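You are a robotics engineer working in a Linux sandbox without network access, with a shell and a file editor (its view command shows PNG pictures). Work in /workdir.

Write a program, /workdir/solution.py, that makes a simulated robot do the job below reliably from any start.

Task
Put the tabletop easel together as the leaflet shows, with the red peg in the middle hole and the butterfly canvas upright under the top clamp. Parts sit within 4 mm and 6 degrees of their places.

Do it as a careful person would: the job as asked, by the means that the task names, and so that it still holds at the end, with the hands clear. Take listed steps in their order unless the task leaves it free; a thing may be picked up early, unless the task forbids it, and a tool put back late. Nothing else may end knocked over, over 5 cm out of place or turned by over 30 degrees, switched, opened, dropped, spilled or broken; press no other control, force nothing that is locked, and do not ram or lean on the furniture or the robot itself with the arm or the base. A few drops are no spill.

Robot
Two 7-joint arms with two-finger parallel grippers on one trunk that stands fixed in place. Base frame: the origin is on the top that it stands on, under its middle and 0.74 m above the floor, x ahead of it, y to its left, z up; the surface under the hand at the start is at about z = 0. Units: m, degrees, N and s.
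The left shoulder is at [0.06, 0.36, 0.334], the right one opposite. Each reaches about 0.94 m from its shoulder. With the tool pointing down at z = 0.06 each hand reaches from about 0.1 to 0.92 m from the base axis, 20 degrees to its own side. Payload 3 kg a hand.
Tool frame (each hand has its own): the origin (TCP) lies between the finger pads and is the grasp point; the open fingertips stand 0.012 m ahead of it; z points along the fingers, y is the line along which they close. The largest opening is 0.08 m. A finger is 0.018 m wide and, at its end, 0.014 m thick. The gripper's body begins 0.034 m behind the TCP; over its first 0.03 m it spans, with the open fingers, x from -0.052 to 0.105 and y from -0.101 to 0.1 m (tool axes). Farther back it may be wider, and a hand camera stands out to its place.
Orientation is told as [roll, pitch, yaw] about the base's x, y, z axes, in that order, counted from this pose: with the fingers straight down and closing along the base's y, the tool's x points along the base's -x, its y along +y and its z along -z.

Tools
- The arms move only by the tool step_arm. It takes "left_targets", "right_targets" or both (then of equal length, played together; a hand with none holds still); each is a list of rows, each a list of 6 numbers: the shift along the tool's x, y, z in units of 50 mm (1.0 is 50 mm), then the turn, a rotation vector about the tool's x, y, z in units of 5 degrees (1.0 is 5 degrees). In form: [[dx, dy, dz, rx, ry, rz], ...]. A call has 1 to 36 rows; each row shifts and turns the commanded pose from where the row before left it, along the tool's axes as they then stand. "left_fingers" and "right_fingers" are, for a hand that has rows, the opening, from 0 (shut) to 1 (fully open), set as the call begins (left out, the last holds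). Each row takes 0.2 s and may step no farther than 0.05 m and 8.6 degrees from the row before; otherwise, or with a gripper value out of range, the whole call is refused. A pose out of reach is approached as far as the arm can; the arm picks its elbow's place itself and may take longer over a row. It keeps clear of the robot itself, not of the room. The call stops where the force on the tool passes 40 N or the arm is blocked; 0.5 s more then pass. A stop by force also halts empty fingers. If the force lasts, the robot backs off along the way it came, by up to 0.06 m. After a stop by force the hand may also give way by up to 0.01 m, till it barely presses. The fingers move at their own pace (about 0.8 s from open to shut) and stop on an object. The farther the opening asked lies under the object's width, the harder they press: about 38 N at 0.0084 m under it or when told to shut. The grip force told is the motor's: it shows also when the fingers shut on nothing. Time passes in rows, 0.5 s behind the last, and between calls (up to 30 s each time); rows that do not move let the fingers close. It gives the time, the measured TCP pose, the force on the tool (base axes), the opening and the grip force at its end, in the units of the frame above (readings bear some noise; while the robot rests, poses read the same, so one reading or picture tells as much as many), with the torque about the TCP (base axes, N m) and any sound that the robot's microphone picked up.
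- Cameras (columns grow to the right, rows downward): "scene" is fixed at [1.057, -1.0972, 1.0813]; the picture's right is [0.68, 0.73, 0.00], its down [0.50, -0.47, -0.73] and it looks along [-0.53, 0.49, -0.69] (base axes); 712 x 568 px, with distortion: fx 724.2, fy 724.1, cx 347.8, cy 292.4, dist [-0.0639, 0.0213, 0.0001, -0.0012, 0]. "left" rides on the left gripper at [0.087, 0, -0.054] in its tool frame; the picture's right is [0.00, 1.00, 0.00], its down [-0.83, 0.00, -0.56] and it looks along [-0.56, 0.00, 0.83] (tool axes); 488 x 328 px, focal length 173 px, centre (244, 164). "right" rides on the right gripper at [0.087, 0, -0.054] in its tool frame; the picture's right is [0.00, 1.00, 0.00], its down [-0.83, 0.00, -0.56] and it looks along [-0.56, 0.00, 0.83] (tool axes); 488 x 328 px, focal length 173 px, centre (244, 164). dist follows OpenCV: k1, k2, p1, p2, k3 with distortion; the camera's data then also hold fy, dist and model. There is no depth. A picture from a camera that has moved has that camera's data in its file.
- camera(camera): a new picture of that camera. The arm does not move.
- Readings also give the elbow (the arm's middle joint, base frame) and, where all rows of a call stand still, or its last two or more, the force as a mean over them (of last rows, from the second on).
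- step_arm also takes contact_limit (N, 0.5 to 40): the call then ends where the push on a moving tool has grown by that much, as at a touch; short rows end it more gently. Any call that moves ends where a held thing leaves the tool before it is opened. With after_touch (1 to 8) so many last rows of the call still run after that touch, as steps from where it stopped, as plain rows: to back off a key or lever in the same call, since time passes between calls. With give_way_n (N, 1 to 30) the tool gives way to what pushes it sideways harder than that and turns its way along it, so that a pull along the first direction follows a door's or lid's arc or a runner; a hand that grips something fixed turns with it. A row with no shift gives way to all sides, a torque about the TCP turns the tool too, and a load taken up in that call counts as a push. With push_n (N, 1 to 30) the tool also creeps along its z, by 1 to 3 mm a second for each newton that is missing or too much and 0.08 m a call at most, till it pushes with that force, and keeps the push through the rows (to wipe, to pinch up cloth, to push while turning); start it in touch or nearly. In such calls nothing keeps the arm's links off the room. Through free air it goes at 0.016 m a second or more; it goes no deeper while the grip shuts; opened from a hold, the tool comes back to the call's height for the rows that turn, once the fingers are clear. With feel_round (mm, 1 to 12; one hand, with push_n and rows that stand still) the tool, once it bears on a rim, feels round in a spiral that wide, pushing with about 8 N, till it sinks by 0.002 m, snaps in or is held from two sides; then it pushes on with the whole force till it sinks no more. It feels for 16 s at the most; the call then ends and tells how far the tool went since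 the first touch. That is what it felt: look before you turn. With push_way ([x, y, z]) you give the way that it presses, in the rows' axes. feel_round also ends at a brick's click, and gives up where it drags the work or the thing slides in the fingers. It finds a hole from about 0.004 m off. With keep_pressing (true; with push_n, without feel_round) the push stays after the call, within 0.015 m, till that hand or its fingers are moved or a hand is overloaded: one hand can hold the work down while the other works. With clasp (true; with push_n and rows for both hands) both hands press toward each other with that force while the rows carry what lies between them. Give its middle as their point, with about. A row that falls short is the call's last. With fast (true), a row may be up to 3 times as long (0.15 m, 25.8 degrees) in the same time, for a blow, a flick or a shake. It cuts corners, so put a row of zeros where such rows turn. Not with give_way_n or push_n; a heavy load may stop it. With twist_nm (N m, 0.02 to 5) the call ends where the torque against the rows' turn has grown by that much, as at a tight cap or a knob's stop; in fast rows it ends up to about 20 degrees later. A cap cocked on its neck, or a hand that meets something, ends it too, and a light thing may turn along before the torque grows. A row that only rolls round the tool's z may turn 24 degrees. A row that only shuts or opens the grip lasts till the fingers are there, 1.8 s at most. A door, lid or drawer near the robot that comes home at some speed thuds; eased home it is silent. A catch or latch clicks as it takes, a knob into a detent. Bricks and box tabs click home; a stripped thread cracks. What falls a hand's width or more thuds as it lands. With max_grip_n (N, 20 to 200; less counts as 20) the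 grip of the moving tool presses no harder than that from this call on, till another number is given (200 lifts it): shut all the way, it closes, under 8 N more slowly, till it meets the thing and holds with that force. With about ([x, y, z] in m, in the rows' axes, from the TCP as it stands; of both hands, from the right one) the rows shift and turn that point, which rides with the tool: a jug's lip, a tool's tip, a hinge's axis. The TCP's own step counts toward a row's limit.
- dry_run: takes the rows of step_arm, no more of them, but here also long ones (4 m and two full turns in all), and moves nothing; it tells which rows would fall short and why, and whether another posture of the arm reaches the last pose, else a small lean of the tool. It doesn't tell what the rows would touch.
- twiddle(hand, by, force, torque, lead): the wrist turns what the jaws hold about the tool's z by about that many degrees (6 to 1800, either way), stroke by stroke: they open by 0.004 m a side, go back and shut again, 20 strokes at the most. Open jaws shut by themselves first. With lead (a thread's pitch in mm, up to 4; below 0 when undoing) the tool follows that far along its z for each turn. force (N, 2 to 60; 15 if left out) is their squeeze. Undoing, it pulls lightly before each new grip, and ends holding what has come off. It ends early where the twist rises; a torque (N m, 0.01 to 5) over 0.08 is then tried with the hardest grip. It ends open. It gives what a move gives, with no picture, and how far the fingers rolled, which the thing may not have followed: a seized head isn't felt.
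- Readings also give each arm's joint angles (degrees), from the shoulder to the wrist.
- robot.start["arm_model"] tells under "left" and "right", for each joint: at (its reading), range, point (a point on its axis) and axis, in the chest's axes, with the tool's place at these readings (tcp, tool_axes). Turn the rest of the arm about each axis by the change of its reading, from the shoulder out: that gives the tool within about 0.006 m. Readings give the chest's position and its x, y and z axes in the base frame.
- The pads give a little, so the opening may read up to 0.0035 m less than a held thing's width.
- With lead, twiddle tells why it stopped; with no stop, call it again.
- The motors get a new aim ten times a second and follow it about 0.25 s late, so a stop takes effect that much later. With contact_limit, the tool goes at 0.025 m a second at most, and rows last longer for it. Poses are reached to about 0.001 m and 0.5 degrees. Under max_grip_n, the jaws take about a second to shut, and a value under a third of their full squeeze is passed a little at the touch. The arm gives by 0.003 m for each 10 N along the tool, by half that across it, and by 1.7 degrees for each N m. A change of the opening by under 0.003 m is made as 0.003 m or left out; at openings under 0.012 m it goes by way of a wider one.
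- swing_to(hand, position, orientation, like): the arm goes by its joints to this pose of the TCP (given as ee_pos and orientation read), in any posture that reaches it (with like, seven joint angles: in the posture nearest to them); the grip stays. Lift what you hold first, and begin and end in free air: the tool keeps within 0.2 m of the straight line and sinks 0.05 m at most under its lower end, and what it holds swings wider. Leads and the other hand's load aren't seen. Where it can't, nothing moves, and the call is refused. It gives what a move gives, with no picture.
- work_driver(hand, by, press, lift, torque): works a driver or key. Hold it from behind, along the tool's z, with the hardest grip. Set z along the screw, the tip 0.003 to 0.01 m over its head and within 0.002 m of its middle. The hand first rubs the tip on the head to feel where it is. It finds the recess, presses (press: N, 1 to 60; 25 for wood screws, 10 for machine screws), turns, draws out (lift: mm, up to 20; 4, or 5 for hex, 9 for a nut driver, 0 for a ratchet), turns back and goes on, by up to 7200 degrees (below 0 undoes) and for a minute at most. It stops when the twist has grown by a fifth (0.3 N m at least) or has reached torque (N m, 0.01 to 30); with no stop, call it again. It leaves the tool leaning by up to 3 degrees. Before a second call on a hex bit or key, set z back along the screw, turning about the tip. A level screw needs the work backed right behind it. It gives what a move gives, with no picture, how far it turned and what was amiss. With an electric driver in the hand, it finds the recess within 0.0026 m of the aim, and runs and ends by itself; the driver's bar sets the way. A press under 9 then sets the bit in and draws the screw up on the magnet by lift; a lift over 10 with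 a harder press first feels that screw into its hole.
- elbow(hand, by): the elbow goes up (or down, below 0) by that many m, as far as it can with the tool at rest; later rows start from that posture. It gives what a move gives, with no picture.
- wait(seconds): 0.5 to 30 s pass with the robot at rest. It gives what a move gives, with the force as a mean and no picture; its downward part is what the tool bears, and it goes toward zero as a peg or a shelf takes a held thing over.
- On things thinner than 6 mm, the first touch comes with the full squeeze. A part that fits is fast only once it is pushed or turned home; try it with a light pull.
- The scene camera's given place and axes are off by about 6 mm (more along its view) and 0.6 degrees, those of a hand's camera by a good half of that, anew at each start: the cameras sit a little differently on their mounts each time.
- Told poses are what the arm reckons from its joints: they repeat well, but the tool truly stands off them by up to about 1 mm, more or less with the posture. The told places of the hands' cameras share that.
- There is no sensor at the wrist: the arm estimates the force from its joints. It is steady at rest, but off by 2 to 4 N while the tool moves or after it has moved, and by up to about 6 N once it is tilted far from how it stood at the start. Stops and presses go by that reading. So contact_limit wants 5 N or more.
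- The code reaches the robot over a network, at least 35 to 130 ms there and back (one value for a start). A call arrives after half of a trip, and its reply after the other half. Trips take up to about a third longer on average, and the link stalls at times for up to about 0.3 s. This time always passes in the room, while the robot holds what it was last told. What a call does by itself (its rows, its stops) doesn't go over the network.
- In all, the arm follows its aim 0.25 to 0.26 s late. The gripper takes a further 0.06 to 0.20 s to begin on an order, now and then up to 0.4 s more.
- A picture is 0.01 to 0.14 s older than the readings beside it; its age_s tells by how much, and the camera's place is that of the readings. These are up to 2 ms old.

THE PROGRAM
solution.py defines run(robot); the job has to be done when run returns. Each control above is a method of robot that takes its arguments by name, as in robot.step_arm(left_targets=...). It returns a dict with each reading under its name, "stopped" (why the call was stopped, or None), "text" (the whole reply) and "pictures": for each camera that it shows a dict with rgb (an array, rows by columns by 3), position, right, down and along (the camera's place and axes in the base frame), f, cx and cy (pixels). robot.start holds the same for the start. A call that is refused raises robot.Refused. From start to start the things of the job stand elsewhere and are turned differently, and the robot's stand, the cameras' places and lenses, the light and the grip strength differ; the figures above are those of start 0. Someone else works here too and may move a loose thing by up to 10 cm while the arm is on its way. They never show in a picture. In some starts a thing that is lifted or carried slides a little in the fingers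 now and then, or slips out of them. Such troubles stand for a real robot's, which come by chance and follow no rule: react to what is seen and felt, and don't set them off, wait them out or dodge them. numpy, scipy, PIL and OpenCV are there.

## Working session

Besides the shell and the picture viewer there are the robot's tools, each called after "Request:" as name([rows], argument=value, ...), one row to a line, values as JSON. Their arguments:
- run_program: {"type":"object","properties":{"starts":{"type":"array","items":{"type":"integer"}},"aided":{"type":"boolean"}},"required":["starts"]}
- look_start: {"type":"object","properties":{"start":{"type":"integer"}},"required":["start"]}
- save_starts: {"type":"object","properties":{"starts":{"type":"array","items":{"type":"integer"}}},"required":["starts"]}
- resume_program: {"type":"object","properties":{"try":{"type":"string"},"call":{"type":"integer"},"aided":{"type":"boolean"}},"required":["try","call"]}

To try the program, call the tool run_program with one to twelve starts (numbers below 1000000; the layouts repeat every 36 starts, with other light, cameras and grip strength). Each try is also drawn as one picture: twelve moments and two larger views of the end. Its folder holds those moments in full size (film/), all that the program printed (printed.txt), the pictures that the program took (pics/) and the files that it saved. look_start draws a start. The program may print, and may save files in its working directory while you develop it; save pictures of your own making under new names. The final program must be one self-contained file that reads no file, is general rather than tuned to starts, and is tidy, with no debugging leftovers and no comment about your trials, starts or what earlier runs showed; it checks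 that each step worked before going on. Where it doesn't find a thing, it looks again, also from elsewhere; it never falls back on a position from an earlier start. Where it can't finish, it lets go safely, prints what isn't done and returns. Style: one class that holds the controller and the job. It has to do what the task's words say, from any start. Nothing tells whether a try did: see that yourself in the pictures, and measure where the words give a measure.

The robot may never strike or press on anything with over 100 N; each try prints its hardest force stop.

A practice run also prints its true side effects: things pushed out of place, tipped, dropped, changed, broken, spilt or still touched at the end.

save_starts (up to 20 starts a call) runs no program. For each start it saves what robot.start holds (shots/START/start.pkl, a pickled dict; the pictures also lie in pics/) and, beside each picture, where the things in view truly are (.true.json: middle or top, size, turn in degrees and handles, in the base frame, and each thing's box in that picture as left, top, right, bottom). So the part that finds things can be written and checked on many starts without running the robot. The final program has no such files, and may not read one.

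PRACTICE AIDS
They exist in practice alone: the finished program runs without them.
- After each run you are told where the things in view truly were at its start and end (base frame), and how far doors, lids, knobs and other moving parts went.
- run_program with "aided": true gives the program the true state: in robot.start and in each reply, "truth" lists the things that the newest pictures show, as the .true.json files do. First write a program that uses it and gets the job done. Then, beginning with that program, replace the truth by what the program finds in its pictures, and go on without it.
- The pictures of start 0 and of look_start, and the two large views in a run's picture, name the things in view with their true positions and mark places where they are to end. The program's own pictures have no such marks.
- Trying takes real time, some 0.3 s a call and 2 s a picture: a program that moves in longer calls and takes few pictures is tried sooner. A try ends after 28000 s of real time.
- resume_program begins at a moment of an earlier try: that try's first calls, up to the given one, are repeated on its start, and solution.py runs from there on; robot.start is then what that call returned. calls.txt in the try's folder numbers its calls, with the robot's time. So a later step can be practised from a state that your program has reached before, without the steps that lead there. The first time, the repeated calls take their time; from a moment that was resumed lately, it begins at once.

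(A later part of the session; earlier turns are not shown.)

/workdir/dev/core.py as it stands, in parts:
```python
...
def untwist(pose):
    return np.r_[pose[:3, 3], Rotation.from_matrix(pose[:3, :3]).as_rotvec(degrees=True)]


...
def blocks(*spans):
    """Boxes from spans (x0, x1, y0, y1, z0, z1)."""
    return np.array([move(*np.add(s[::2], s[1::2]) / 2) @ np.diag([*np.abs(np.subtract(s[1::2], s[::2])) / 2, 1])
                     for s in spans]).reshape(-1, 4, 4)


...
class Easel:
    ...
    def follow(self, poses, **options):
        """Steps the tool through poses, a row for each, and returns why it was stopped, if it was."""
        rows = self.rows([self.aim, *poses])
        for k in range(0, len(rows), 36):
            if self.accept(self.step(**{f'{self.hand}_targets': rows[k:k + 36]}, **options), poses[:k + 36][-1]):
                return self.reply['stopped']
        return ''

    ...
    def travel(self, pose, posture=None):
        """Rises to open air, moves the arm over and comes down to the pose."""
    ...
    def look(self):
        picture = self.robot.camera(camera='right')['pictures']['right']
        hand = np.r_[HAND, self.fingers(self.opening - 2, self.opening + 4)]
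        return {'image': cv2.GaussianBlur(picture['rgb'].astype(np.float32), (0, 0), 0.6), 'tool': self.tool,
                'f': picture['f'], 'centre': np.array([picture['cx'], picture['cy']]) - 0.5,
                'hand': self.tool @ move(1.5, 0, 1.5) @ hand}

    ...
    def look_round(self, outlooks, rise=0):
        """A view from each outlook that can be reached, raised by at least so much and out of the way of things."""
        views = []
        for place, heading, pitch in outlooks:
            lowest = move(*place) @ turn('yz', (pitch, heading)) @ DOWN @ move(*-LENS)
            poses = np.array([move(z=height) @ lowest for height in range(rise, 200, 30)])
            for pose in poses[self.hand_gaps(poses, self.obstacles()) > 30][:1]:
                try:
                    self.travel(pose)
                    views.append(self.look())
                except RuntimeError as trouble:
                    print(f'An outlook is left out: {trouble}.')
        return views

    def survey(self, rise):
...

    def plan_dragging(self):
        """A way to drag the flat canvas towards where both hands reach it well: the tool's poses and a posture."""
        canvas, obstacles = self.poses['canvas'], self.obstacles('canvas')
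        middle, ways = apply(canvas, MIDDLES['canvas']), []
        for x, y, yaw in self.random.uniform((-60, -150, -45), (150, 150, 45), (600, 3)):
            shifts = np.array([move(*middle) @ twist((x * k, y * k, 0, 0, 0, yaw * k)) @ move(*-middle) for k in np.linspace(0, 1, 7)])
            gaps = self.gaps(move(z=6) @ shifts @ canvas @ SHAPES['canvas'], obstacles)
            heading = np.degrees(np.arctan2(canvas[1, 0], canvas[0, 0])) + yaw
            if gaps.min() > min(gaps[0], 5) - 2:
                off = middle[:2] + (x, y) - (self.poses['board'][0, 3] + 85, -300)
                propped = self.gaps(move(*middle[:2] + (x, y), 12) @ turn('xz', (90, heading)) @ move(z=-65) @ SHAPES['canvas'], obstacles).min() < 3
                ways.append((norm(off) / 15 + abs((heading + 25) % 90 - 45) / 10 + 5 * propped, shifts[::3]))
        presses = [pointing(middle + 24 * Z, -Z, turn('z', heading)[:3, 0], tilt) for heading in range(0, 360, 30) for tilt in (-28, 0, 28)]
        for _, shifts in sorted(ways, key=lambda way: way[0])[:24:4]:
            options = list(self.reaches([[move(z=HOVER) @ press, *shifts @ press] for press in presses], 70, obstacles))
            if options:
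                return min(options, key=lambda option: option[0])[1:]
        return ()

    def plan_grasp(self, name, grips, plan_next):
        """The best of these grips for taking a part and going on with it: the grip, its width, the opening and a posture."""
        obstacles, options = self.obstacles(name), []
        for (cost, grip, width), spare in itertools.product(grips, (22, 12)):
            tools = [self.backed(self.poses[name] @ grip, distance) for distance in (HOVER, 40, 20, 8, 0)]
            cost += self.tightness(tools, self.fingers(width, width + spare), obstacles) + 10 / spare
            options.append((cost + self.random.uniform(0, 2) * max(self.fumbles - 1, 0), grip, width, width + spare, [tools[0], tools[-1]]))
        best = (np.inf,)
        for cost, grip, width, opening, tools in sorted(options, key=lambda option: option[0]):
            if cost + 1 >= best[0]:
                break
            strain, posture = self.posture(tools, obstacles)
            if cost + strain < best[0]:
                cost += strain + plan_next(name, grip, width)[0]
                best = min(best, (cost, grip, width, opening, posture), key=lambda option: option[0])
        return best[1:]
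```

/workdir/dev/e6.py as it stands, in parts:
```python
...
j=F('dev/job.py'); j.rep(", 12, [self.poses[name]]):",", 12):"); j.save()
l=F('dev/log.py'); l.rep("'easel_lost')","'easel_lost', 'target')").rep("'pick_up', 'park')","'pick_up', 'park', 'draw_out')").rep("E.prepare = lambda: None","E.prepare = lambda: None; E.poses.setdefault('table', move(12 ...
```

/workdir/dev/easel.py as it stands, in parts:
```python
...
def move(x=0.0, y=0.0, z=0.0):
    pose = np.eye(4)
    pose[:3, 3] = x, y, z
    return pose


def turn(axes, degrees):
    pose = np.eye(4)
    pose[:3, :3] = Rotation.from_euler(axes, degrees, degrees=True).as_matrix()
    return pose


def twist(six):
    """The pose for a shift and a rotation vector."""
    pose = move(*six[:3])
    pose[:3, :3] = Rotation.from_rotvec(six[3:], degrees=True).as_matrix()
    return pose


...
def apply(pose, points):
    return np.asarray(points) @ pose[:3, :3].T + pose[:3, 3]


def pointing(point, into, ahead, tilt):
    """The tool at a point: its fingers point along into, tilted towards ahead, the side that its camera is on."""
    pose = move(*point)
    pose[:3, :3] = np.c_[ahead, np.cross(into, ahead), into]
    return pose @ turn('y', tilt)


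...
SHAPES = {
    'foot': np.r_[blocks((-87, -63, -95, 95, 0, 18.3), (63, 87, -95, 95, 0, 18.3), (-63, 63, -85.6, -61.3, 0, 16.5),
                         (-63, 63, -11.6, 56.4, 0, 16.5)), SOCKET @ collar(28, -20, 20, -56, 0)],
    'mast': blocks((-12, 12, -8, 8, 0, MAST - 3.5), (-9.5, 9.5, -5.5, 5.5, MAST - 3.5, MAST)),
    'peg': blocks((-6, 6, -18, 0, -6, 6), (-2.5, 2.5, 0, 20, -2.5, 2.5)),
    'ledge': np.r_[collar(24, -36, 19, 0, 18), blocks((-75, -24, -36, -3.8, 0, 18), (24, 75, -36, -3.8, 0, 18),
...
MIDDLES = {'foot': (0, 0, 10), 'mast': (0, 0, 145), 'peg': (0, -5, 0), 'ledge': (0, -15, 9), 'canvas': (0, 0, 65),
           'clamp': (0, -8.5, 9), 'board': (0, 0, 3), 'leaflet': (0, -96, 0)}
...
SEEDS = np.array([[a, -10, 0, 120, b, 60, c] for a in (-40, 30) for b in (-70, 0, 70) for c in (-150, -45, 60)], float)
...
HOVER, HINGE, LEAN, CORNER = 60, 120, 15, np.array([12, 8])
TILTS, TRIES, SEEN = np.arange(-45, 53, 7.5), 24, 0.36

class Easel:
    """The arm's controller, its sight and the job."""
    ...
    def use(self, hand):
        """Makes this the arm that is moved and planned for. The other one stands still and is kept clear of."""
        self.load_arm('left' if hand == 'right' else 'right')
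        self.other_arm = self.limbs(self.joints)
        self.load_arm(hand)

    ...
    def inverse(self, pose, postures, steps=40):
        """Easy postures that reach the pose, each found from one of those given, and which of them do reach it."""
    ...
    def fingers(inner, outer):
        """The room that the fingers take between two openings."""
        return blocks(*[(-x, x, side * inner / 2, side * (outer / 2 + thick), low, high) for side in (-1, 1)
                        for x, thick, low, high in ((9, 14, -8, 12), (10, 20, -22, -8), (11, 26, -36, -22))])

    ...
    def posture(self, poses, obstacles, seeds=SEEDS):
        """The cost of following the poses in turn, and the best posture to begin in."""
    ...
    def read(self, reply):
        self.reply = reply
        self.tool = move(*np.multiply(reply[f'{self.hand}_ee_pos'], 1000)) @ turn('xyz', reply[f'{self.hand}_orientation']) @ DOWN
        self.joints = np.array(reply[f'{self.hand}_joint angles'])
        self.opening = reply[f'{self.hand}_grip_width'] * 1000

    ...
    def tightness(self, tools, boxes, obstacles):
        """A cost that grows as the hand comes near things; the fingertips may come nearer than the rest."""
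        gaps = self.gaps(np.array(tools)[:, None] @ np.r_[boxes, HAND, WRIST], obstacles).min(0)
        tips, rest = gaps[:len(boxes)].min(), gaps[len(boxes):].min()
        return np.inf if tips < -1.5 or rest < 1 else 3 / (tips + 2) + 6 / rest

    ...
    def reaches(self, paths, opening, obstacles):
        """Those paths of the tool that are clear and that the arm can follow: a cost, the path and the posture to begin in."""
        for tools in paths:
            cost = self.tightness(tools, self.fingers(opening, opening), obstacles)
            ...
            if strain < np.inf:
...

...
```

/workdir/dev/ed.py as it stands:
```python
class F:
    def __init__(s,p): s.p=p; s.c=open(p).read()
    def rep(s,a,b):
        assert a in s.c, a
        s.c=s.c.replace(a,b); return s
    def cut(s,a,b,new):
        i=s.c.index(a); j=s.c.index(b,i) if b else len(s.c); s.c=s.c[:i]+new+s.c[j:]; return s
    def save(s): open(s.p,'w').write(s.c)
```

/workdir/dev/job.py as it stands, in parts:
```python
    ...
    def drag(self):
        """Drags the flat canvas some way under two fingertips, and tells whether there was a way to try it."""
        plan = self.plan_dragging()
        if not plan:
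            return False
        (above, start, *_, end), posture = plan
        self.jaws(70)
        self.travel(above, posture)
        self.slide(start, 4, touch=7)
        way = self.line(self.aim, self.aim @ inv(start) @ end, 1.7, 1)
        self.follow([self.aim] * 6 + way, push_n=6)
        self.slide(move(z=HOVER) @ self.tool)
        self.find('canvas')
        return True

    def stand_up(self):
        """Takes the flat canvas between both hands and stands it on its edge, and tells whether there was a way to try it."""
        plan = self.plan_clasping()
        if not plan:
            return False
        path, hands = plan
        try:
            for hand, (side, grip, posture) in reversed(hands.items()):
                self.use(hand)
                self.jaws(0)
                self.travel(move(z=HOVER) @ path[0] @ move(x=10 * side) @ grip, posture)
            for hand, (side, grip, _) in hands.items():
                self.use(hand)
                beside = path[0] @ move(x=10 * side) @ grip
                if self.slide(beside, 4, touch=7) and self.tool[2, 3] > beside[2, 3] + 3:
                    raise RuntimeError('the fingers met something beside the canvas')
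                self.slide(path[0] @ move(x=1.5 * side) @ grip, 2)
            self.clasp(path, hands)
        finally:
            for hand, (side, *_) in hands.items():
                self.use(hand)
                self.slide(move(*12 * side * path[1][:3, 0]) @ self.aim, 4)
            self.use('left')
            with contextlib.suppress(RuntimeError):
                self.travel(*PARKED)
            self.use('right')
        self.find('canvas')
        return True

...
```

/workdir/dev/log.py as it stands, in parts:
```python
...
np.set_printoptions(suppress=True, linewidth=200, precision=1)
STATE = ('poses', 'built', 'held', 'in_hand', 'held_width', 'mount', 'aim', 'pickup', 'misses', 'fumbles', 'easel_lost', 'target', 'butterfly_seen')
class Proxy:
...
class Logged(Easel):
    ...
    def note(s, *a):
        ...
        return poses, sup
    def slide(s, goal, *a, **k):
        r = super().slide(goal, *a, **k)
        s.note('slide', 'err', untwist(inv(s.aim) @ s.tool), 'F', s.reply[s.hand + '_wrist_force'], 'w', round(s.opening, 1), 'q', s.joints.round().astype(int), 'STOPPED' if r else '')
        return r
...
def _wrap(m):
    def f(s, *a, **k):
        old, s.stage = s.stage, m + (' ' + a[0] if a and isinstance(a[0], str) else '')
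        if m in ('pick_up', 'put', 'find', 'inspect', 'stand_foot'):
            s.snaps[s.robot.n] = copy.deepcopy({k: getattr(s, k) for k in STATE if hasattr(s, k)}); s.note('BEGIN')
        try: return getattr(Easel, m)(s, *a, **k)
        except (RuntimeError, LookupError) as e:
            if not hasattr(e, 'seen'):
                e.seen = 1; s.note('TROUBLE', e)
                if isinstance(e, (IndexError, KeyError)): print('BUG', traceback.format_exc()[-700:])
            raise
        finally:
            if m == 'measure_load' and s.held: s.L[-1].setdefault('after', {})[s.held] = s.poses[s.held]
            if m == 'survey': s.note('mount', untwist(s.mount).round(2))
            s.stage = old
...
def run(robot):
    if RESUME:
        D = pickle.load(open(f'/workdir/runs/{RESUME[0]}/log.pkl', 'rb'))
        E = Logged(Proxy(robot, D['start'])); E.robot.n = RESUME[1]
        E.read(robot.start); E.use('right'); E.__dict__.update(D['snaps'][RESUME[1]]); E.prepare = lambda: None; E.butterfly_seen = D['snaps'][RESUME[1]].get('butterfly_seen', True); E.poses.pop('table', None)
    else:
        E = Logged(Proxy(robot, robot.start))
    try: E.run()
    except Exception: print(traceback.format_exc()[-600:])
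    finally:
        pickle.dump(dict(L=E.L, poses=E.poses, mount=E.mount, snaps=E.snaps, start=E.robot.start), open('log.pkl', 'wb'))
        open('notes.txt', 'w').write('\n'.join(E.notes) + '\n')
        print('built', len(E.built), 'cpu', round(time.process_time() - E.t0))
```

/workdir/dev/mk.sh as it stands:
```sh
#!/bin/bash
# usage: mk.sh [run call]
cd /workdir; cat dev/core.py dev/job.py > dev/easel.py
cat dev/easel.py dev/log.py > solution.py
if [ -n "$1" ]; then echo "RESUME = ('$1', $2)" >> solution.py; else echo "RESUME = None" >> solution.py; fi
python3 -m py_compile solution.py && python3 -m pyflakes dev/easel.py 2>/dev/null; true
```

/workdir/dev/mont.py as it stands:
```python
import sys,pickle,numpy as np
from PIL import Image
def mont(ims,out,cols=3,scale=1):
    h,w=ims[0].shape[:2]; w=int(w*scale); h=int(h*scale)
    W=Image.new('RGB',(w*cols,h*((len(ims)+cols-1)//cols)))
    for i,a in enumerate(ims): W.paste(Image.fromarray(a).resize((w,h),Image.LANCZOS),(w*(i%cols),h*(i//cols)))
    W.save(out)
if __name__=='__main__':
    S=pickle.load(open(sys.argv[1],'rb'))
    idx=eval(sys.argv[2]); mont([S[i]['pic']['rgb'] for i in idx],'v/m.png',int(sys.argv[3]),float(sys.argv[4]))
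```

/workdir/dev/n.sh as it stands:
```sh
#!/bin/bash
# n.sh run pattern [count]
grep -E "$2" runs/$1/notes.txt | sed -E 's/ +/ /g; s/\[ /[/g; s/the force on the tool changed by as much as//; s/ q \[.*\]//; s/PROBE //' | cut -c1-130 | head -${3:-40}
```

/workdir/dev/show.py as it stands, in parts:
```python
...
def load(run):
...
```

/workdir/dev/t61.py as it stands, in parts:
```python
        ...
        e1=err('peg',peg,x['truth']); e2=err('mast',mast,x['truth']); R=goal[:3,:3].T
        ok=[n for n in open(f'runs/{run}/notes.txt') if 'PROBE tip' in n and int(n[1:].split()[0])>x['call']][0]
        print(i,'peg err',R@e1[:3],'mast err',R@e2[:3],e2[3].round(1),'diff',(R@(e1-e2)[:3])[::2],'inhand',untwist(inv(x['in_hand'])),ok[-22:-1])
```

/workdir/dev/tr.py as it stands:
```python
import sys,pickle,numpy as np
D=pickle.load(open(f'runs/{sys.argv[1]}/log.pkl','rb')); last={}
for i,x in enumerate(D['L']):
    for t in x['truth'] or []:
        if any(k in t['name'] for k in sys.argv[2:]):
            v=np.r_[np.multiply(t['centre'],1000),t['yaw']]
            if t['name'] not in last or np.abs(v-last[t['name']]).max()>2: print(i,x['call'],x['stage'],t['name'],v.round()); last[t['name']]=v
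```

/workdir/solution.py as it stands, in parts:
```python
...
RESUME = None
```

View /workdir/runs/049_start88/film.png

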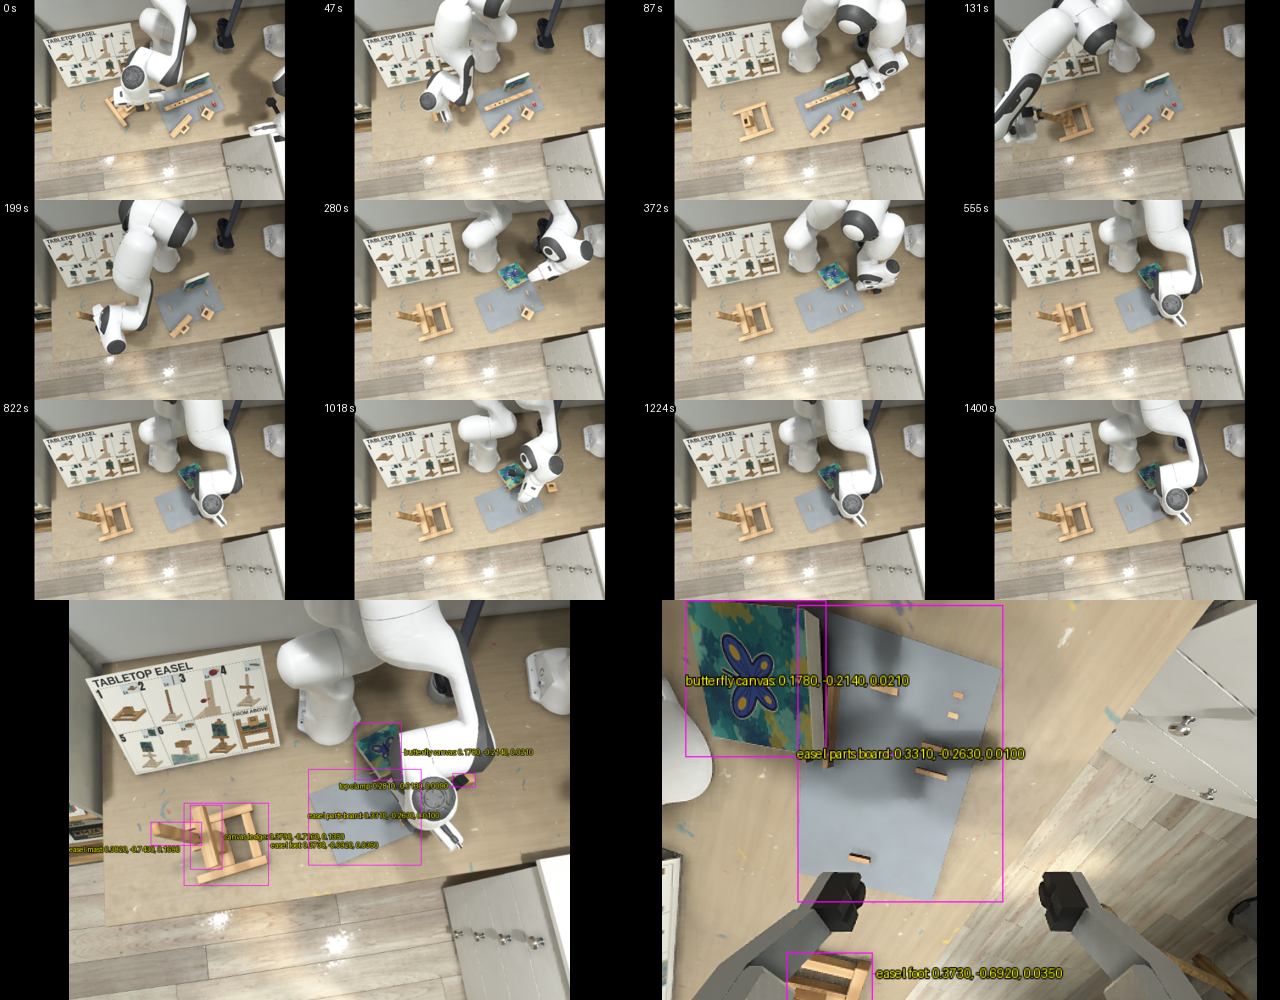

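```bash
cd /workdir; dev/n.sh 049_start88 'TROUBLE|BEGIN|grip|found|SOUND' 50; python3 dev/tr.py 049_start88 canvas clamp | head -30
```

```text
[17 search] found 0.79
[17 search] found 0.82
[17 search] found 0.81
[17 search] found 0.79
[17 search] found 0.71
[17 pick_up foot] BEGIN
[17 pick_up foot] grip plan_placing [0. 25. 50. -2. -167. 18.] 40 62 [-31. 0. -11. 156. -10. 40. 30.] 0
[26 stand_foot] BEGIN
[35 pick_up mast] BEGIN
[35 pick_up mast] grip plan_placing [0. 2. 276. 105. 105. -36.] 24 46 [44. 17. 16. 145. -40. 69. -11.] 0
[48 put mast] BEGIN
[64 pick_up peg] BEGIN
[64 pick_up peg] grip plan_placing [0. -16. 8. -116. 116. 21.] 17 29 [17. 12. 16. 145. 6. 42. -164.] 1
[76 put peg] BEGIN
[93 pick_up ledge] BEGIN
[93 pick_up ledge] grip plan_placing [62. -20. 17. -0. -135. -0.] 32.2 54.2 [-14. 26. 1. 124. 28. 70. 19.] 0
[103 put ledge] BEGIN
[117 pick_up canvas] BEGIN
[117 pick_up canvas] grip plan_placing [47. 0. 113. -0. -138. -0.] 17 39 [50. -16. 15. 162. -23. 69. -25.] 0
[129 take canvas] TROUBLE the canvas slipped out of the fingers
[132 pick_up canvas] BEGIN
[132 find canvas] BEGIN
[139 search] found 0.82
[146 search] found 0.80
[146 pick_up canvas] grip plan_placing 0
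[146 pick_up canvas] grip plan_parking 0
[146 pick_up canvas] grip plan_parking [0. -8. 9. -123. -123. -8.] 52 74 [19. 11. 6. 147. 4. 38. -29.] 25
[165 find clamp] BEGIN
[176 search] found 0.79
[187 search] found 0.76
[187 pick_up canvas] grip plan_placing 0
[187 pick_up canvas] grip plan_parking 0
[187 pick_up canvas] TROUBLE the canvas lies where it cannot be gripped
[190 pick_up canvas] BEGIN
[190 find canvas] BEGIN
[198 search] found 0.80
[205 search] found 0.82
[205 pick_up canvas] grip plan_placing 0
[205 pick_up canvas] grip plan_parking 0
[205 pick_up canvas] TROUBLE the canvas lies where it cannot be gripped
[208 pick_up canvas] BEGIN
[208 find canvas] BEGIN
[214 search] found 0.86
[221 search] found 0.84
[221 pick_up canvas] grip plan_placing 0
[221 pick_up canvas] grip plan_parking 0
[221 pick_up canvas] TROUBLE the canvas lies where it cannot be gripped
[224 pick_up canvas] BEGIN
[224 find canvas] BEGIN
[230 search] found 0.84
0 4 survey canvas ledge [ 462. -327.   19.  -52.]
0 4 survey butterfly canvas [ 239. -224.   71.  104.]
0 4 survey top clamp [ 408. -183.   19.  140.]
26 109 put ledge canvas ledge [ 371. -687.  355. -170.]
27 117 release ledge canvas ledge [ 379. -726.  135. -171.]
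31 130 start butterfly canvas [ 180. -214.   45.  107.]
32 136 find canvas butterfly canvas [ 178. -214.   21.  111.]
40 171 find clamp top clamp [281. -13.   9.  90.]
```

```bash
cd /workdir; cat dev/t55.py; cat > dev/t64.py <<'E'
from show import *
D,E,view=load('049_start88'); E.__dict__.update(D['snaps'][190]); x=[l for l in D['L'] if l['call']<=187][-1]
E.poses=dict([l for l in D['L'] if l['call']>187][0]['before']); 
if 'canvas' not in E.poses: E.poses['canvas']=x['before']['canvas']
E.read(x['read']); E.use('right')
c=E.poses['canvas']; print(c.round(2), apply(c,MIDDLES['canvas']))
obstacles=E.obstacles('canvas'); middle=apply(c,MIDDLES['canvas']); ways=[]
for x, y, yaw in E.random.uniform((-60, -150, -45), (150, 150, 45), (600, 3)):
    shifts = np.array([move(*middle) @ twist((x * k, y * k, 0, 0, 0, yaw * k)) @ move(*-middle) for k in np.linspace(0, 1, 7)])
    gaps = E.gaps(move(z=6) @ shifts @ c @ SHAPES['canvas'], obstacles)
    if gaps.min() > min(gaps[0], 5) - 2: ways.append((x,y,yaw))
print(gaps[0],len(ways)); print(np.array(ways).round()[:40].tolist())
for hand in ('right','left'):
    E.use(hand); obstacles=E.obstacles('canvas')
    presses = [pointing(middle + 24 * Z, -Z, turn('z', heading)[:3, 0], tilt) for heading in range(0, 360, 30) for tilt in (-28, 0, 28)]
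    print(hand,[(round(c,1)) for c,_,_ in E.reaches([[move(z=HOVER) @ p, p] for p in presses],70,obstacles)])
E
OMP_NUM_THREADS=1 python3 dev/t64.py
```

```text
from show import *
from multiprocessing import Pool
D=pickle.load(open('runs/034_start78/log.pkl','rb')); ALL=pickle.load(open('dev/all36.pkl','rb'))
def job(a):
    lay,x,y=a
    E=Easel(Fake(D['start'])); E.reply=D['L'][-1]['read']; E.use('right')
    P=dict(ALL[lay]); bx=P['board'][0,3]; P['foot']=move(bx+40,-690)@turn('z',-170); P.pop('table',None)
    for n in STEPS[1:4]: P[n]=P[PLACES[n][0]]@PLACES[n][1]
    E.poses=P; E.built=list(STEPS[:4]); out=''; t=time.process_time()
    for yaw in (0,30,60):
        for z in range(0,40,2):
            P['canvas']=move(bx+x,y,8.6+z)@turn('z',yaw)@turn('x',90)@move(z=-65)
            if E.gaps(P['canvas']@SHAPES['canvas'],E.obstacles('canvas')).min()>0: break
        else: out+='x'; continue
        out+='.' if not E.plan_clasping() else 'O'
    return out,time.process_time()-t
if __name__=='__main__':
  XS=(-70,-30,10,70,140); YS=(60,-100,-250,-400,-460,-510)
  for lay in map(int,sys.argv[1:]):
    print(lay,ALL[lay]['board'][:2,3],XS)
    r=Pool(2).map(job,[(lay,x,y) for y in YS for x in XS])
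    for i,y in enumerate(YS): print(y,*[a for a,_ in r[5*i:5*i+5]])
    print(np.mean([t for _,t in r])/3)
[[  -0.4    0.2   -0.9  237.2]
 [   0.9    0.1   -0.4 -190.9]
 [  -0.    -1.    -0.2   32.4]
 [   0.     0.     0.     1. ]] [ 177.6 -214.    20.3]
-10.289735794955192 273
[[-57.0, 94.0, 37.0], [67.0, 69.0, 4.0], [136.0, 95.0, -45.0], [120.0, -140.0, 21.0], [-23.0, 109.0, 4.0], [-34.0, 51.0, 13.0], [69.0, -35.0, 45.0], [15.0, 21.0, -16.0], [65.0, -49.0, -10.0], [-42.0, 100.0, 26.0], [-10.0, 113.0, -40.0], [62.0, -60.0, 15.0], [-18.0, 133.0, -12.0], [-38.0, 39.0, 38.0], [32.0, 136.0, -0.0], [44.0, 9.0, 26.0], [27.0, 70.0, 19.0], [136.0, -116.0, 21.0], [-29.0, 142.0, 35.0], [108.0, 127.0, -21.0], [53.0, -17.0, 39.0], [-54.0, 66.0, -44.0], [-46.0, 102.0, -39.0], [12.0, -21.0, 42.0], [58.0, -72.0, -23.0], [1.0, 26.0, 5.0], [27.0, 95.0, 11.0], [65.0, 104.0, -32.0], [25.0, 123.0, -41.0], [77.0, -68.0, 18.0], [138.0, -112.0, 33.0], [43.0, 143.0, 25.0], [81.0, 64.0, -30.0], [23.0, 123.0, 6.0], [61.0, -92.0, 2.0], [92.0, -124.0, -9.0], [101.0, 125.0, -34.0], [73.0, -1.0, -30.0], [81.0, -55.0, 19.0], [37.0, 2.0, 26.0]]
right []
left []
```

```bash
cd /workdir; cat >> dev/t64.py <<'E'
E.use('right'); obstacles=E.obstacles('canvas')
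for dx,dy in ((0,0),(25,0),(20,20),(35,20),(0,30)):
  for tilt in (-45,-28,0,28,45):
    row=''
    for heading in range(0,360,30):
        p=pointing(middle + (dx,dy,24), -Z, turn('z', heading)[:3, 0], tilt); tools=[move(z=HOVER) @ p, p]
        t=E.tightness(tools,E.fingers(70,70),obstacles)
        r=E.inverse(p,SEEDS)[1].any(); s=E.posture(tools,obstacles)[0]
        row+='T' if not t<10 else 'r' if not r else 'g' if np.isinf(s) else 'O'
    print(dx,dy,tilt,row)
print(E.limits)
E
OMP_NUM_THREADS=1 python3 dev/t64.py | tail -33
```

```text
left []
0 0 -45 OTOOgTTTTTTT
0 0 -28 rrrgTTTTTTTT
0 0 0 rrgrTTrTTrTT
0 0 28 TTTTTTrgggTT
0 0 45 TTTTTTOOOOgT
25 0 -45 OTOOgTTTTTTg
25 0 -28 rrrgTTTTTTTr
25 0 0 rrggTTgTTgTT
25 0 28 TTTTTrgOggTT
25 0 45 TTTTTgOOOOgT
20 20 -45 OTOOOTTTTTTg
20 20 -28 rgOggTTTTTTr
20 20 0 rrggTTrrTrTT
20 20 28 TTTTTrOOOggT
20 20 45 TTTTTOOOOOOT
35 20 -45 OTOOOTTTTTTO
35 20 -28 gOOggTTTTTTg
35 20 0 rrggTTrrrrTT
35 20 28 TTTTTgOOOggT
35 20 45 TTTTTOOOOOOT
0 30 -45 OOOOTgTTTTTT
0 30 -28 rggggTTTTTTT
0 30 0 rrgrrTrgTrrT
0 30 28 TTTTTTggOggT
0 30 45 TTTTTTOOOOTg
[[-164.  164.]
 [ -99.   99.]
 [-164.  164.]
 [   6.  174.]
 [-164.  164.]
 [ -33.  179.]
 [-209.  119.]]
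```

```bash
cd /workdir; sed -i 's/XS=(-70,-30,10,70,140); YS=(60,-100,-250,-400,-460,-510)/XS=(-150,-100,-40,40,120); YS=(60,-30,-120,-220,-320,-420)/' dev/t55.py; time OMP_NUM_THREADS=1 timeout 570 python3 dev/t55.py 52
```

```text
52 [ 331.5 -263.2] (-150, -100, -40, 40, 120)
60 ... O.O O.O OOO xxx
-30 ... OO. OOO OOO OOO
-120 ... OO. OOO OOO OOO
-220 xxx .OO OOO OOO OOO
-320 xxx OO. OOO OOO OOO
-420 xxx OOO OOO OOO OOO
7.810326424833337
real	5m55.833s
user	11m33.330s
sys	0m11.242s
```

```bash
cd /workdir; python3 - <<'E'
import sys; sys.path.insert(0,'dev')
from ed import F
F('dev/core.py').cut("    def plan_dragging(self):","    def plan_grasp(",'''    def drags(self, obstacles):
        """Ways to shift the flat canvas, the best first: over nothing new, and to where both hands reach it well."""
        canvas, ways = self.poses['canvas'], []
        x, y, _ = apply(canvas, MIDDLES['canvas'])
        heading = np.degrees(np.arctan2(canvas[1, 0], canvas[0, 0]))
        start, floor = move(x, y), turn('z', heading) @ blocks((-65, 65, -65, 65, 2, 40))
        before = np.array([self.gaps(start @ floor, box[None])[0] for box in obstacles])
        walls = (before > 0) | (obstacles[:, 2, 3] > 30)
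        for dx, dy, yaw in self.random.uniform((-80, -150, -40), (160, 150, 40), (800, 3)):
            frames = np.array([start @ twist((dx * k, dy * k, 0, 0, 0, yaw * k)) for k in np.linspace(0, 1, 7)])
            gaps = np.array([self.gaps(frames @ floor, box[None]).min() for box in obstacles[walls & (before < 220)]])
            if np.all(gaps > np.minimum(before[walls & (before < 220)], 7) - 2):
                off = np.hypot(x + dx - self.poses['board'][0, 3] - 50, max(abs(y + dy + 220) - 120, 0))
                ways.append((off / 15 + abs((heading + yaw + 25) % 90 - 45) / 15, frames[::3] @ inv(start)))
        return [shifts for _, shifts in sorted(ways, key=lambda way: way[0])]

    def plan_dragging(self):
        """A way to drag the flat canvas under two fingertips: the tool's poses and a posture."""
        obstacles, face = self.obstacles('canvas'), apply(self.poses['canvas'], MIDDLES['canvas']) + 26 * Z
        for shifts in self.drags(obstacles[len(self.other_arm) + 1:])[:24:4]:
            for ahead, tilts in ((0, (-28, 0, 28)), (15, (-43, 43))):
                presses = [pointing(face + ahead * X, -Z, turn('z', heading)[:3, 0], tilt) for heading in range(0, 360, 30) for tilt in tilts]
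                options = list(self.reaches([[move(z=HOVER) @ press, *shifts @ press] for press in presses], 70, obstacles))
                if options:
                    return min(options, key=lambda option: option[0])[1:]
        return ()

''').save()
F('dev/job.py').rep("self.follow([self.aim] * 6 + way, push_n=6)","self.follow([self.aim] * 6 + way, push_n=6, push_way=(-self.aim[2, :3]).tolist())").save()
F('dev/core.py').rep('''                try:
                    self.travel(pose)
                    views.append(self.look())
                except RuntimeError as trouble:
                    print(f'An outlook is left out: {trouble}.')
''','''                with contextlib.suppress(RuntimeError):
                    self.travel(pose)
                    views.append(self.look())
''').save()
E
dev/mk.sh; cat > dev/t64.py <<'E'
from show import *
D,E,view=load('049_start88'); E.__dict__.update(D['snaps'][146] if 146 in D['snaps'] else D['snaps'][132]); x=[l for l in D['L'] if l['call']<=146][-1]
E.poses=dict([l for l in D['L'] if l['call']>146][0]['before']); 
E.read(x['read']); E.use('right')
t=time.time(); W=E.drags(E.obstacles('canvas')[len(E.other_arm)+1:]); m=apply(E.poses['canvas'],MIDDLES['canvas']); print(len(W),time.time()-t)
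for w in W[:24:4]: print(apply(w[-1],m).round(), untwist(w[-1])[5].round())
p=E.plan_dragging(); print(time.time()-t); print([untwist(a).round() for a in p[0]],p[1])
E
OMP_NUM_THREADS=1 python3 dev/t64.py
```

```text
168 0.7648656368255615
[ 311. -297.   20.] -1.0
[ 294. -290.   20.] 29.0
[ 254. -312.   20.] -5.0
[ 254. -303.   20.] -10.0
[ 259. -294.   20.] 17.0
[ 236. -306.   20.] 2.0
1.9467368125915527
[array([ 193., -214.,  106.,   36., -133.,   14.]), array([ 193., -214.,   46.,   36., -133.,   14.]), array([ 252., -261.,   46.,   38., -133.,   15.]), array([ 311., -308.,   46.,   40., -132.,   16.])] [ 27.7  -2.9  14.1 163.7   9.6  61.9   3.6]
```

```bash
cd /workdir; dev/mk.sh 049_start88 132
```

```text
(no output)
```

Request:
resume_program(try="049_start88", call=132, aided=true)

```text
start 88: the program ran to its end; ended at 695 s after 173 calls; force stops 0; side effects: none; picture: runs/050_start88/film.png
truly, at the start (base frame, m): easel foot middle [0.289, -0.606, 0.035], turned -61.0 degrees; easel mast middle [0.317, -0.266, 0.021], turned -166.0 degrees; ledge peg middle [0.355, -0.133, 0.015], turned 104.0 degrees; canvas ledge middle [0.462, -0.327, 0.019], turned -52.0 degrees; butterfly canvas middle [0.239, -0.224, 0.071], turned 104.0 degrees; top clamp middle [0.408, -0.183, 0.019], turned 140.0 degrees; easel parts board middle [0.331, -0.263, 0.01], turned 104.0 degrees; easel leaflet middle [0.031, -0.727, 0.133], turned 94.0 degrees
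truly, at the end (base frame, m): easel foot middle [0.373, -0.692, 0.035], turned -171.0 degrees; easel mast middle [0.382, -0.743, 0.169], turned -171.0 degrees; ledge peg middle [0.379, -0.723, 0.114], turned -166.0 degrees; canvas ledge middle [0.379, -0.726, 0.135], turned -171.0 degrees; butterfly canvas middle [0.381, -0.733, 0.205], turned -171.0 degrees; top clamp middle [0.384, -0.757, 0.272], turned -171.0 degrees; easel parts board middle [0.332, -0.263, 0.01], turned 104.0 degrees
The easel is put together.
built 6 cpu 104
```

```bash
cd /workdir; dev/n.sh 050_start88 'TROUBLE|BEGIN|grip|found|SOUND|clasp|STOP' 60; python3 dev/tr.py 050_start88 canvas clamp | head -30
```

```text
[132 pick_up canvas] BEGIN
[132 find canvas] BEGIN
[139 search] found 0.82
[146 search] found 0.80
[146 pick_up canvas] grip plan_placing 0
[146 pick_up canvas] grip plan_parking 0
[149 drag] STOP row 16 :  was asked; the commanded pose now [1.5, 0.4, 2.5] w 69.4 0.0 at [194. -214. 49.] t 330.7
[149 drag] slide err [-0.4 -0.1 -0.4 0.2 0. 0.1] F [1.5, 0.4, 2.5] w 69.4 STOPPED
[153 find canvas] BEGIN
[160 search] found 0.81
[165 search] found 0.75
[165 pick_up canvas] grip plan_placing 0
[165 pick_up canvas] grip plan_parking 0
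[175 stand_up] clasp -1.4 [0.6, 2.3, 0.1] [0.8, -2.7, -1.1]
[176 stand_up] clasp -1.9 [0.0, 2.8, -1.7] [0.7, -3.7, -1.8]
[177 stand_up] clasp -1.4 [0.4, 3.1, -1.8] [1.7, -4.3, -1.9]
[178 stand_up] clasp -2.1 [-0.1, 4.5, -1.7] [-0.2, -4.3, -0.1]
[179 stand_up] clasp -1.1 [0.3, 2.3, -1.9] [0.0, -5.0, -0.2]
[180 stand_up] clasp -2.0 [1.1, 3.1, -1.1] [0.1, -5.0, -0.1]
[181 stand_up] clasp -1.0 [1.2, 1.7, 0.0] [2.3, -2.9, -0.7]
[182 stand_up] clasp -1.7 [0.2, 4.1, -1.3] [2.3, -5.0, -0.9]
[183 stand_up] clasp -1.7 [-0.2, 2.5, -0.1] [1.8, -4.7, -1.4]
[184 stand_up] clasp -1.4 [0.1, 2.9, -1.5] [2.2, -4.3, -1.0]
[185 stand_up] clasp -1.7 [0.0, 3.7, -0.7] [2.9, -5.1, -1.1]
[186 stand_up] clasp -1.5 [1.4, 3.5, -0.9] [2.1, -5.0, -0.1]
[187 stand_up] clasp -1.6 [1.5, 4.0, -0.6] [1.6, -4.7, 1.1]
[188 stand_up] clasp -1.7 [1.3, 2.1, 2.9] [1.0, -5.5, 6.1]
[192 find canvas] BEGIN
[198 search] found 0.60
[203 search] found 0.65
[211 pick_up canvas] grip plan_placing 0
[211 pick_up canvas] grip plan_parking [-48. 0. 17. 0. 53. 0.] 17 39 [-15. -4. -3. 153. 42. 73. 26.] 21
[225 park canvas] STOP row 18 :  was asked; the commanded pose now [-0.5, -2.0, 1.7] w 16.6 23.4 at [280. -14. 113.] t 537.7
[225 park canvas] slide err [0.9 0.5 -0.7 -0. 0.1 -0.1] F [-0.5, -2.0, 1.7] w 16.6 STOPPED
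[226 park canvas] STOP row 3 :  was asked; the commanded pose now l [-0.7, -2.3, 2.5] w 16.6 23.4 at [279. -14. 113.] t 538.9
[226 park canvas] slide err [1. 0.6 -0.7 -0. 0.1 -0.1] F [-0.7, -2.3, 2.5] w 16.6 STOPPED
[228 find canvas] BEGIN
[239 search] found 0.78
[250 search] found 0.79
[250 pick_up canvas] grip plan_placing [-47. 0. 113. 168. 0. 65.] 17 39 [23. 23. 15. 116. 22. 83. -152.] 0
[265 put canvas] BEGIN
[275 put canvas] STOP row 11 :  was asked; the commanded pose now [1.8, -0.7, 1.2] w 16.6 22.9 at [427. -738. 252.] t 634.2
[275 put canvas] slide err [0.3 -1.1 0.1 -0.2 -0.1 0.1] F [1.8, -0.7, 1.2] w 16.6 STOPPED
[278 pick_up clamp] BEGIN
[278 pick_up clamp] grip plan_placing [-12. -8. 17. 173. 0. 50.] 55 77 [11. 18. 3. 136. 33. 61. 29.] 1
[288 put clamp] BEGIN
[297 put clamp] STOP row 6 :  was asked; the commanded pose now l [-0.1, 0.2, 1.4] w 54.4 23.1 at [396. -758. 284.] t 684.3
[297 put clamp] slide err [-0.5 0.1 -0.3 0.1 -0. -0. ] F [-0.1, 0.2, 1.4] w 54.4 STOPPED
[300 inspect] BEGIN
0 136 find canvas canvas ledge [ 379. -726.  135. -171.]
0 136 find canvas butterfly canvas [ 178. -214.   21.  111.]
0 136 find canvas top clamp [ 408. -183.   19.  140.]
5 157 find canvas butterfly canvas [ 272. -272.   28.  103.]
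9 195 find canvas butterfly canvas [ 361. -296.   71.  107.]
19 234 find canvas butterfly canvas [326. -13.  65. 136.]
28 273 put canvas butterfly canvas [ 375. -694.  240. -171.]
29 278 release canvas butterfly canvas [ 380. -734.  205. -171.]
33 293 put clamp top clamp [ 371. -685.  347. -171.]
34 300 release clamp top clamp [ 384. -757.  272. -171.]
```

View /workdir/runs/050_start88/film.png

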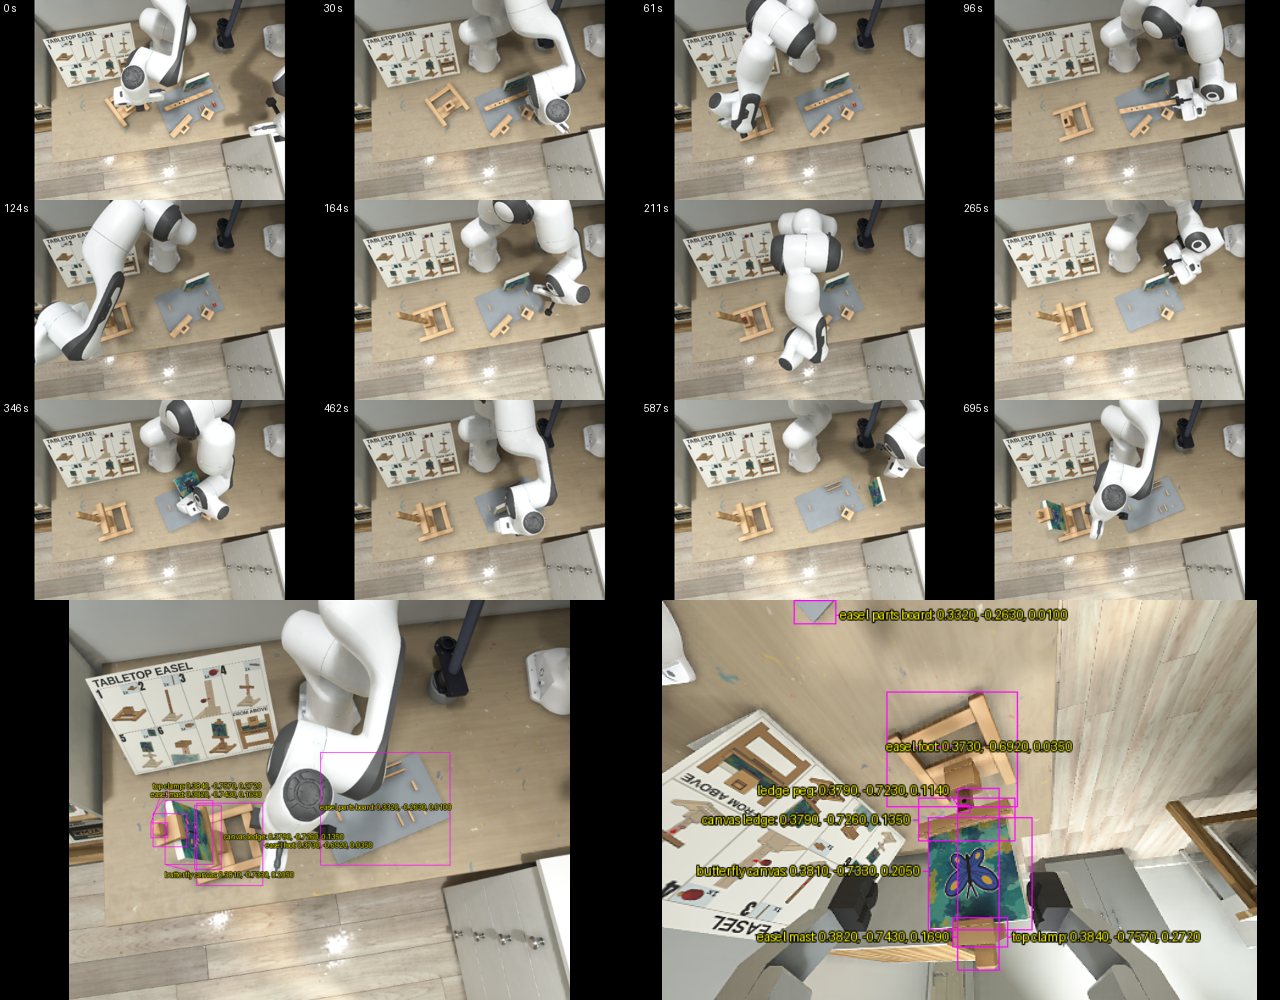

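```bash
cd /workdir; grep -H "slipped" runs/0{20,26,30,34,48,49}_*/notes.txt | sed -E 's/runs\///; s/\/notes.txt//; s/TROUBLE the //; s/ slipped out of the fingers//' | tr '\n' ';'; echo; grep -c . runs/049_start85/calls.txt; sed -n 45,52p runs/049_start85/calls.txt | cut -c1-200
```

```text
020_start48:[150 put peg] peg;026_start61:[134 take canvas] canvas;026_start61:[199 take clamp] clamp;026_start69:[136 put canvas] canvas;026_start70:[124 put canvas] canvas;026_start71:[104 take ledge] ledge;030_start60:[147 take ledge] ledge;030_start60:[226 take canvas] canvas;030_start60:[257 take canvas] canvas;030_start60:[313 take clamp] clamp;030_start76:[109 put_back] peg;030_start76:[341 put peg] peg;030_start77:[48 put mast] mast;030_start77:[158 put canvas] canvas;030_start78:[94 put_back] peg;034_start76:[70 take mast] mast;034_start76:[163 put ledge] ledge;034_start77:[143 put canvas] canvas;034_start78:[301 take ledge] ledge;034_start78:[370 put canvas] canvas;034_start80:[106 take ledge] ledge;034_start82:[29 stand_foot] foot;034_start82:[260 put ledge] ledge;034_start82:[340 take clamp] clamp;048_start88:[26 take mast] mast;048_start89:[33 stand_foot] foot;049_start85:[46 take mast] mast;049_start85:[162 put canvas] canvas;049_start86:[109 put ledge] ledge;049_start88:[129 take canvas] canvas;
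234
45 74.3 s step_arm
46 76.3 s step_arm
47 76.3 s camera
48 77.7 s step_arm
49 79.6 s step_arm
50 81.2 s step_arm
51 82.5 s step_arm
52 83.9 s swing_to
```

```bash
cd /workdir; python3 - <<'E'
import sys; sys.path.insert(0,'dev')
from ed import F
F('dev/log.py').rep("    def slide(s, goal, *a, **k):",'''    drop_at = None; dice = None
    def close_on(s, name, *a):
        super().close_on(name, *a); s.drop_at = None
        if s.dice is None: s.dice = np.random.default_rng([SALT, int(s.robot.start['pictures']['right']['rgb'].sum())]); s.dropped = set()
        if s.stage.startswith('take') and name not in s.dropped and s.dice.random() < DROPS.get(name, 0):
            s.drop_at = int(s.dice.integers(1, 5) if s.dice.random() < 0.4 else s.dice.integers(7, 75)); s.note('DROP planned', s.drop_at)
        s.dropped.add(name)
    def follow(s, poses, **o):
        if s.held and s.drop_at is not None and not o:
            k = s.drop_at
            if len(poses) > k:
                s.drop_at = None; poses = list(poses)
                if k: super().follow(poses[:k])
                s.note('DROP', s.held, apply(s.tool @ s.in_hand, MIDDLES[s.held]).round())
                super().follow(poses[k:k + 2], right_fingers=(s.opening + 6) / 80)
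                return super().follow(poses[k + 2:] or poses[-1:], right_fingers=0)
            s.drop_at -= len(poses)
        return super().follow(poses, **o)
    def measure_load(s, view):
        s.drop_at = None; return Easel.measure_load(s, view)
    def slide(s, goal, *a, **k):''').rep("        try: return getattr(Easel, m)(s, *a, **k)","        if m == 'measure_load': s.drop_at = None\n        try: return getattr(Easel, m)(s, *a, **k)").rep('''    def measure_load(s, view):
        s.drop_at = None; return Easel.measure_load(s, view)
''','').rep("STATE = (","DROPS, SALT = {}, 0\nSTATE = (").rep("    if RESUME:\n","""    import builtins; out = builtins.print; said = []
    def quiet(*a):
        if said.count(a) < 2 and len(said) < 14 or not str(a[0]).startswith('Setback'): out(*a)
        said.append(a)
    globals()['print'] = quiet
    if RESUME:
""").save()
E
cat > dev/mk.sh <<'E'
#!/bin/bash
# usage: [DROPS='{...}' SALT=n] mk.sh [run call]
cd /workdir; cat dev/core.py dev/job.py > dev/easel.py
cat dev/easel.py dev/log.py > solution.py
if [ -n "$1" ]; then echo "RESUME = ('$1', $2)" >> solution.py; else echo "RESUME = None" >> solution.py; fi
if [ -n "$DROPS" ]; then echo "DROPS, SALT = $DROPS, ${SALT:-0}" >> solution.py; fi
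python3 -m py_compile solution.py && python3 -m pyflakes dev/easel.py 2>/dev/null; true
E
sed -i 's/^TILTS, TRIES, SEEN = np.arange(-45, 53, 7.5), 24, 0.36/TILTS, TRIES, SEEN = np.arange(-45, 53, 7.5), 12, 0.36/' dev/core.py
DROPS="dict(foot=.25,mast=.5,peg=.5,ledge=.5,canvas=.7,clamp=.5)" dev/mk.sh; cp dev/core.py dev/core_v7.py; cp dev/job.py dev/job_v7.py
```

```text
(no output)
```

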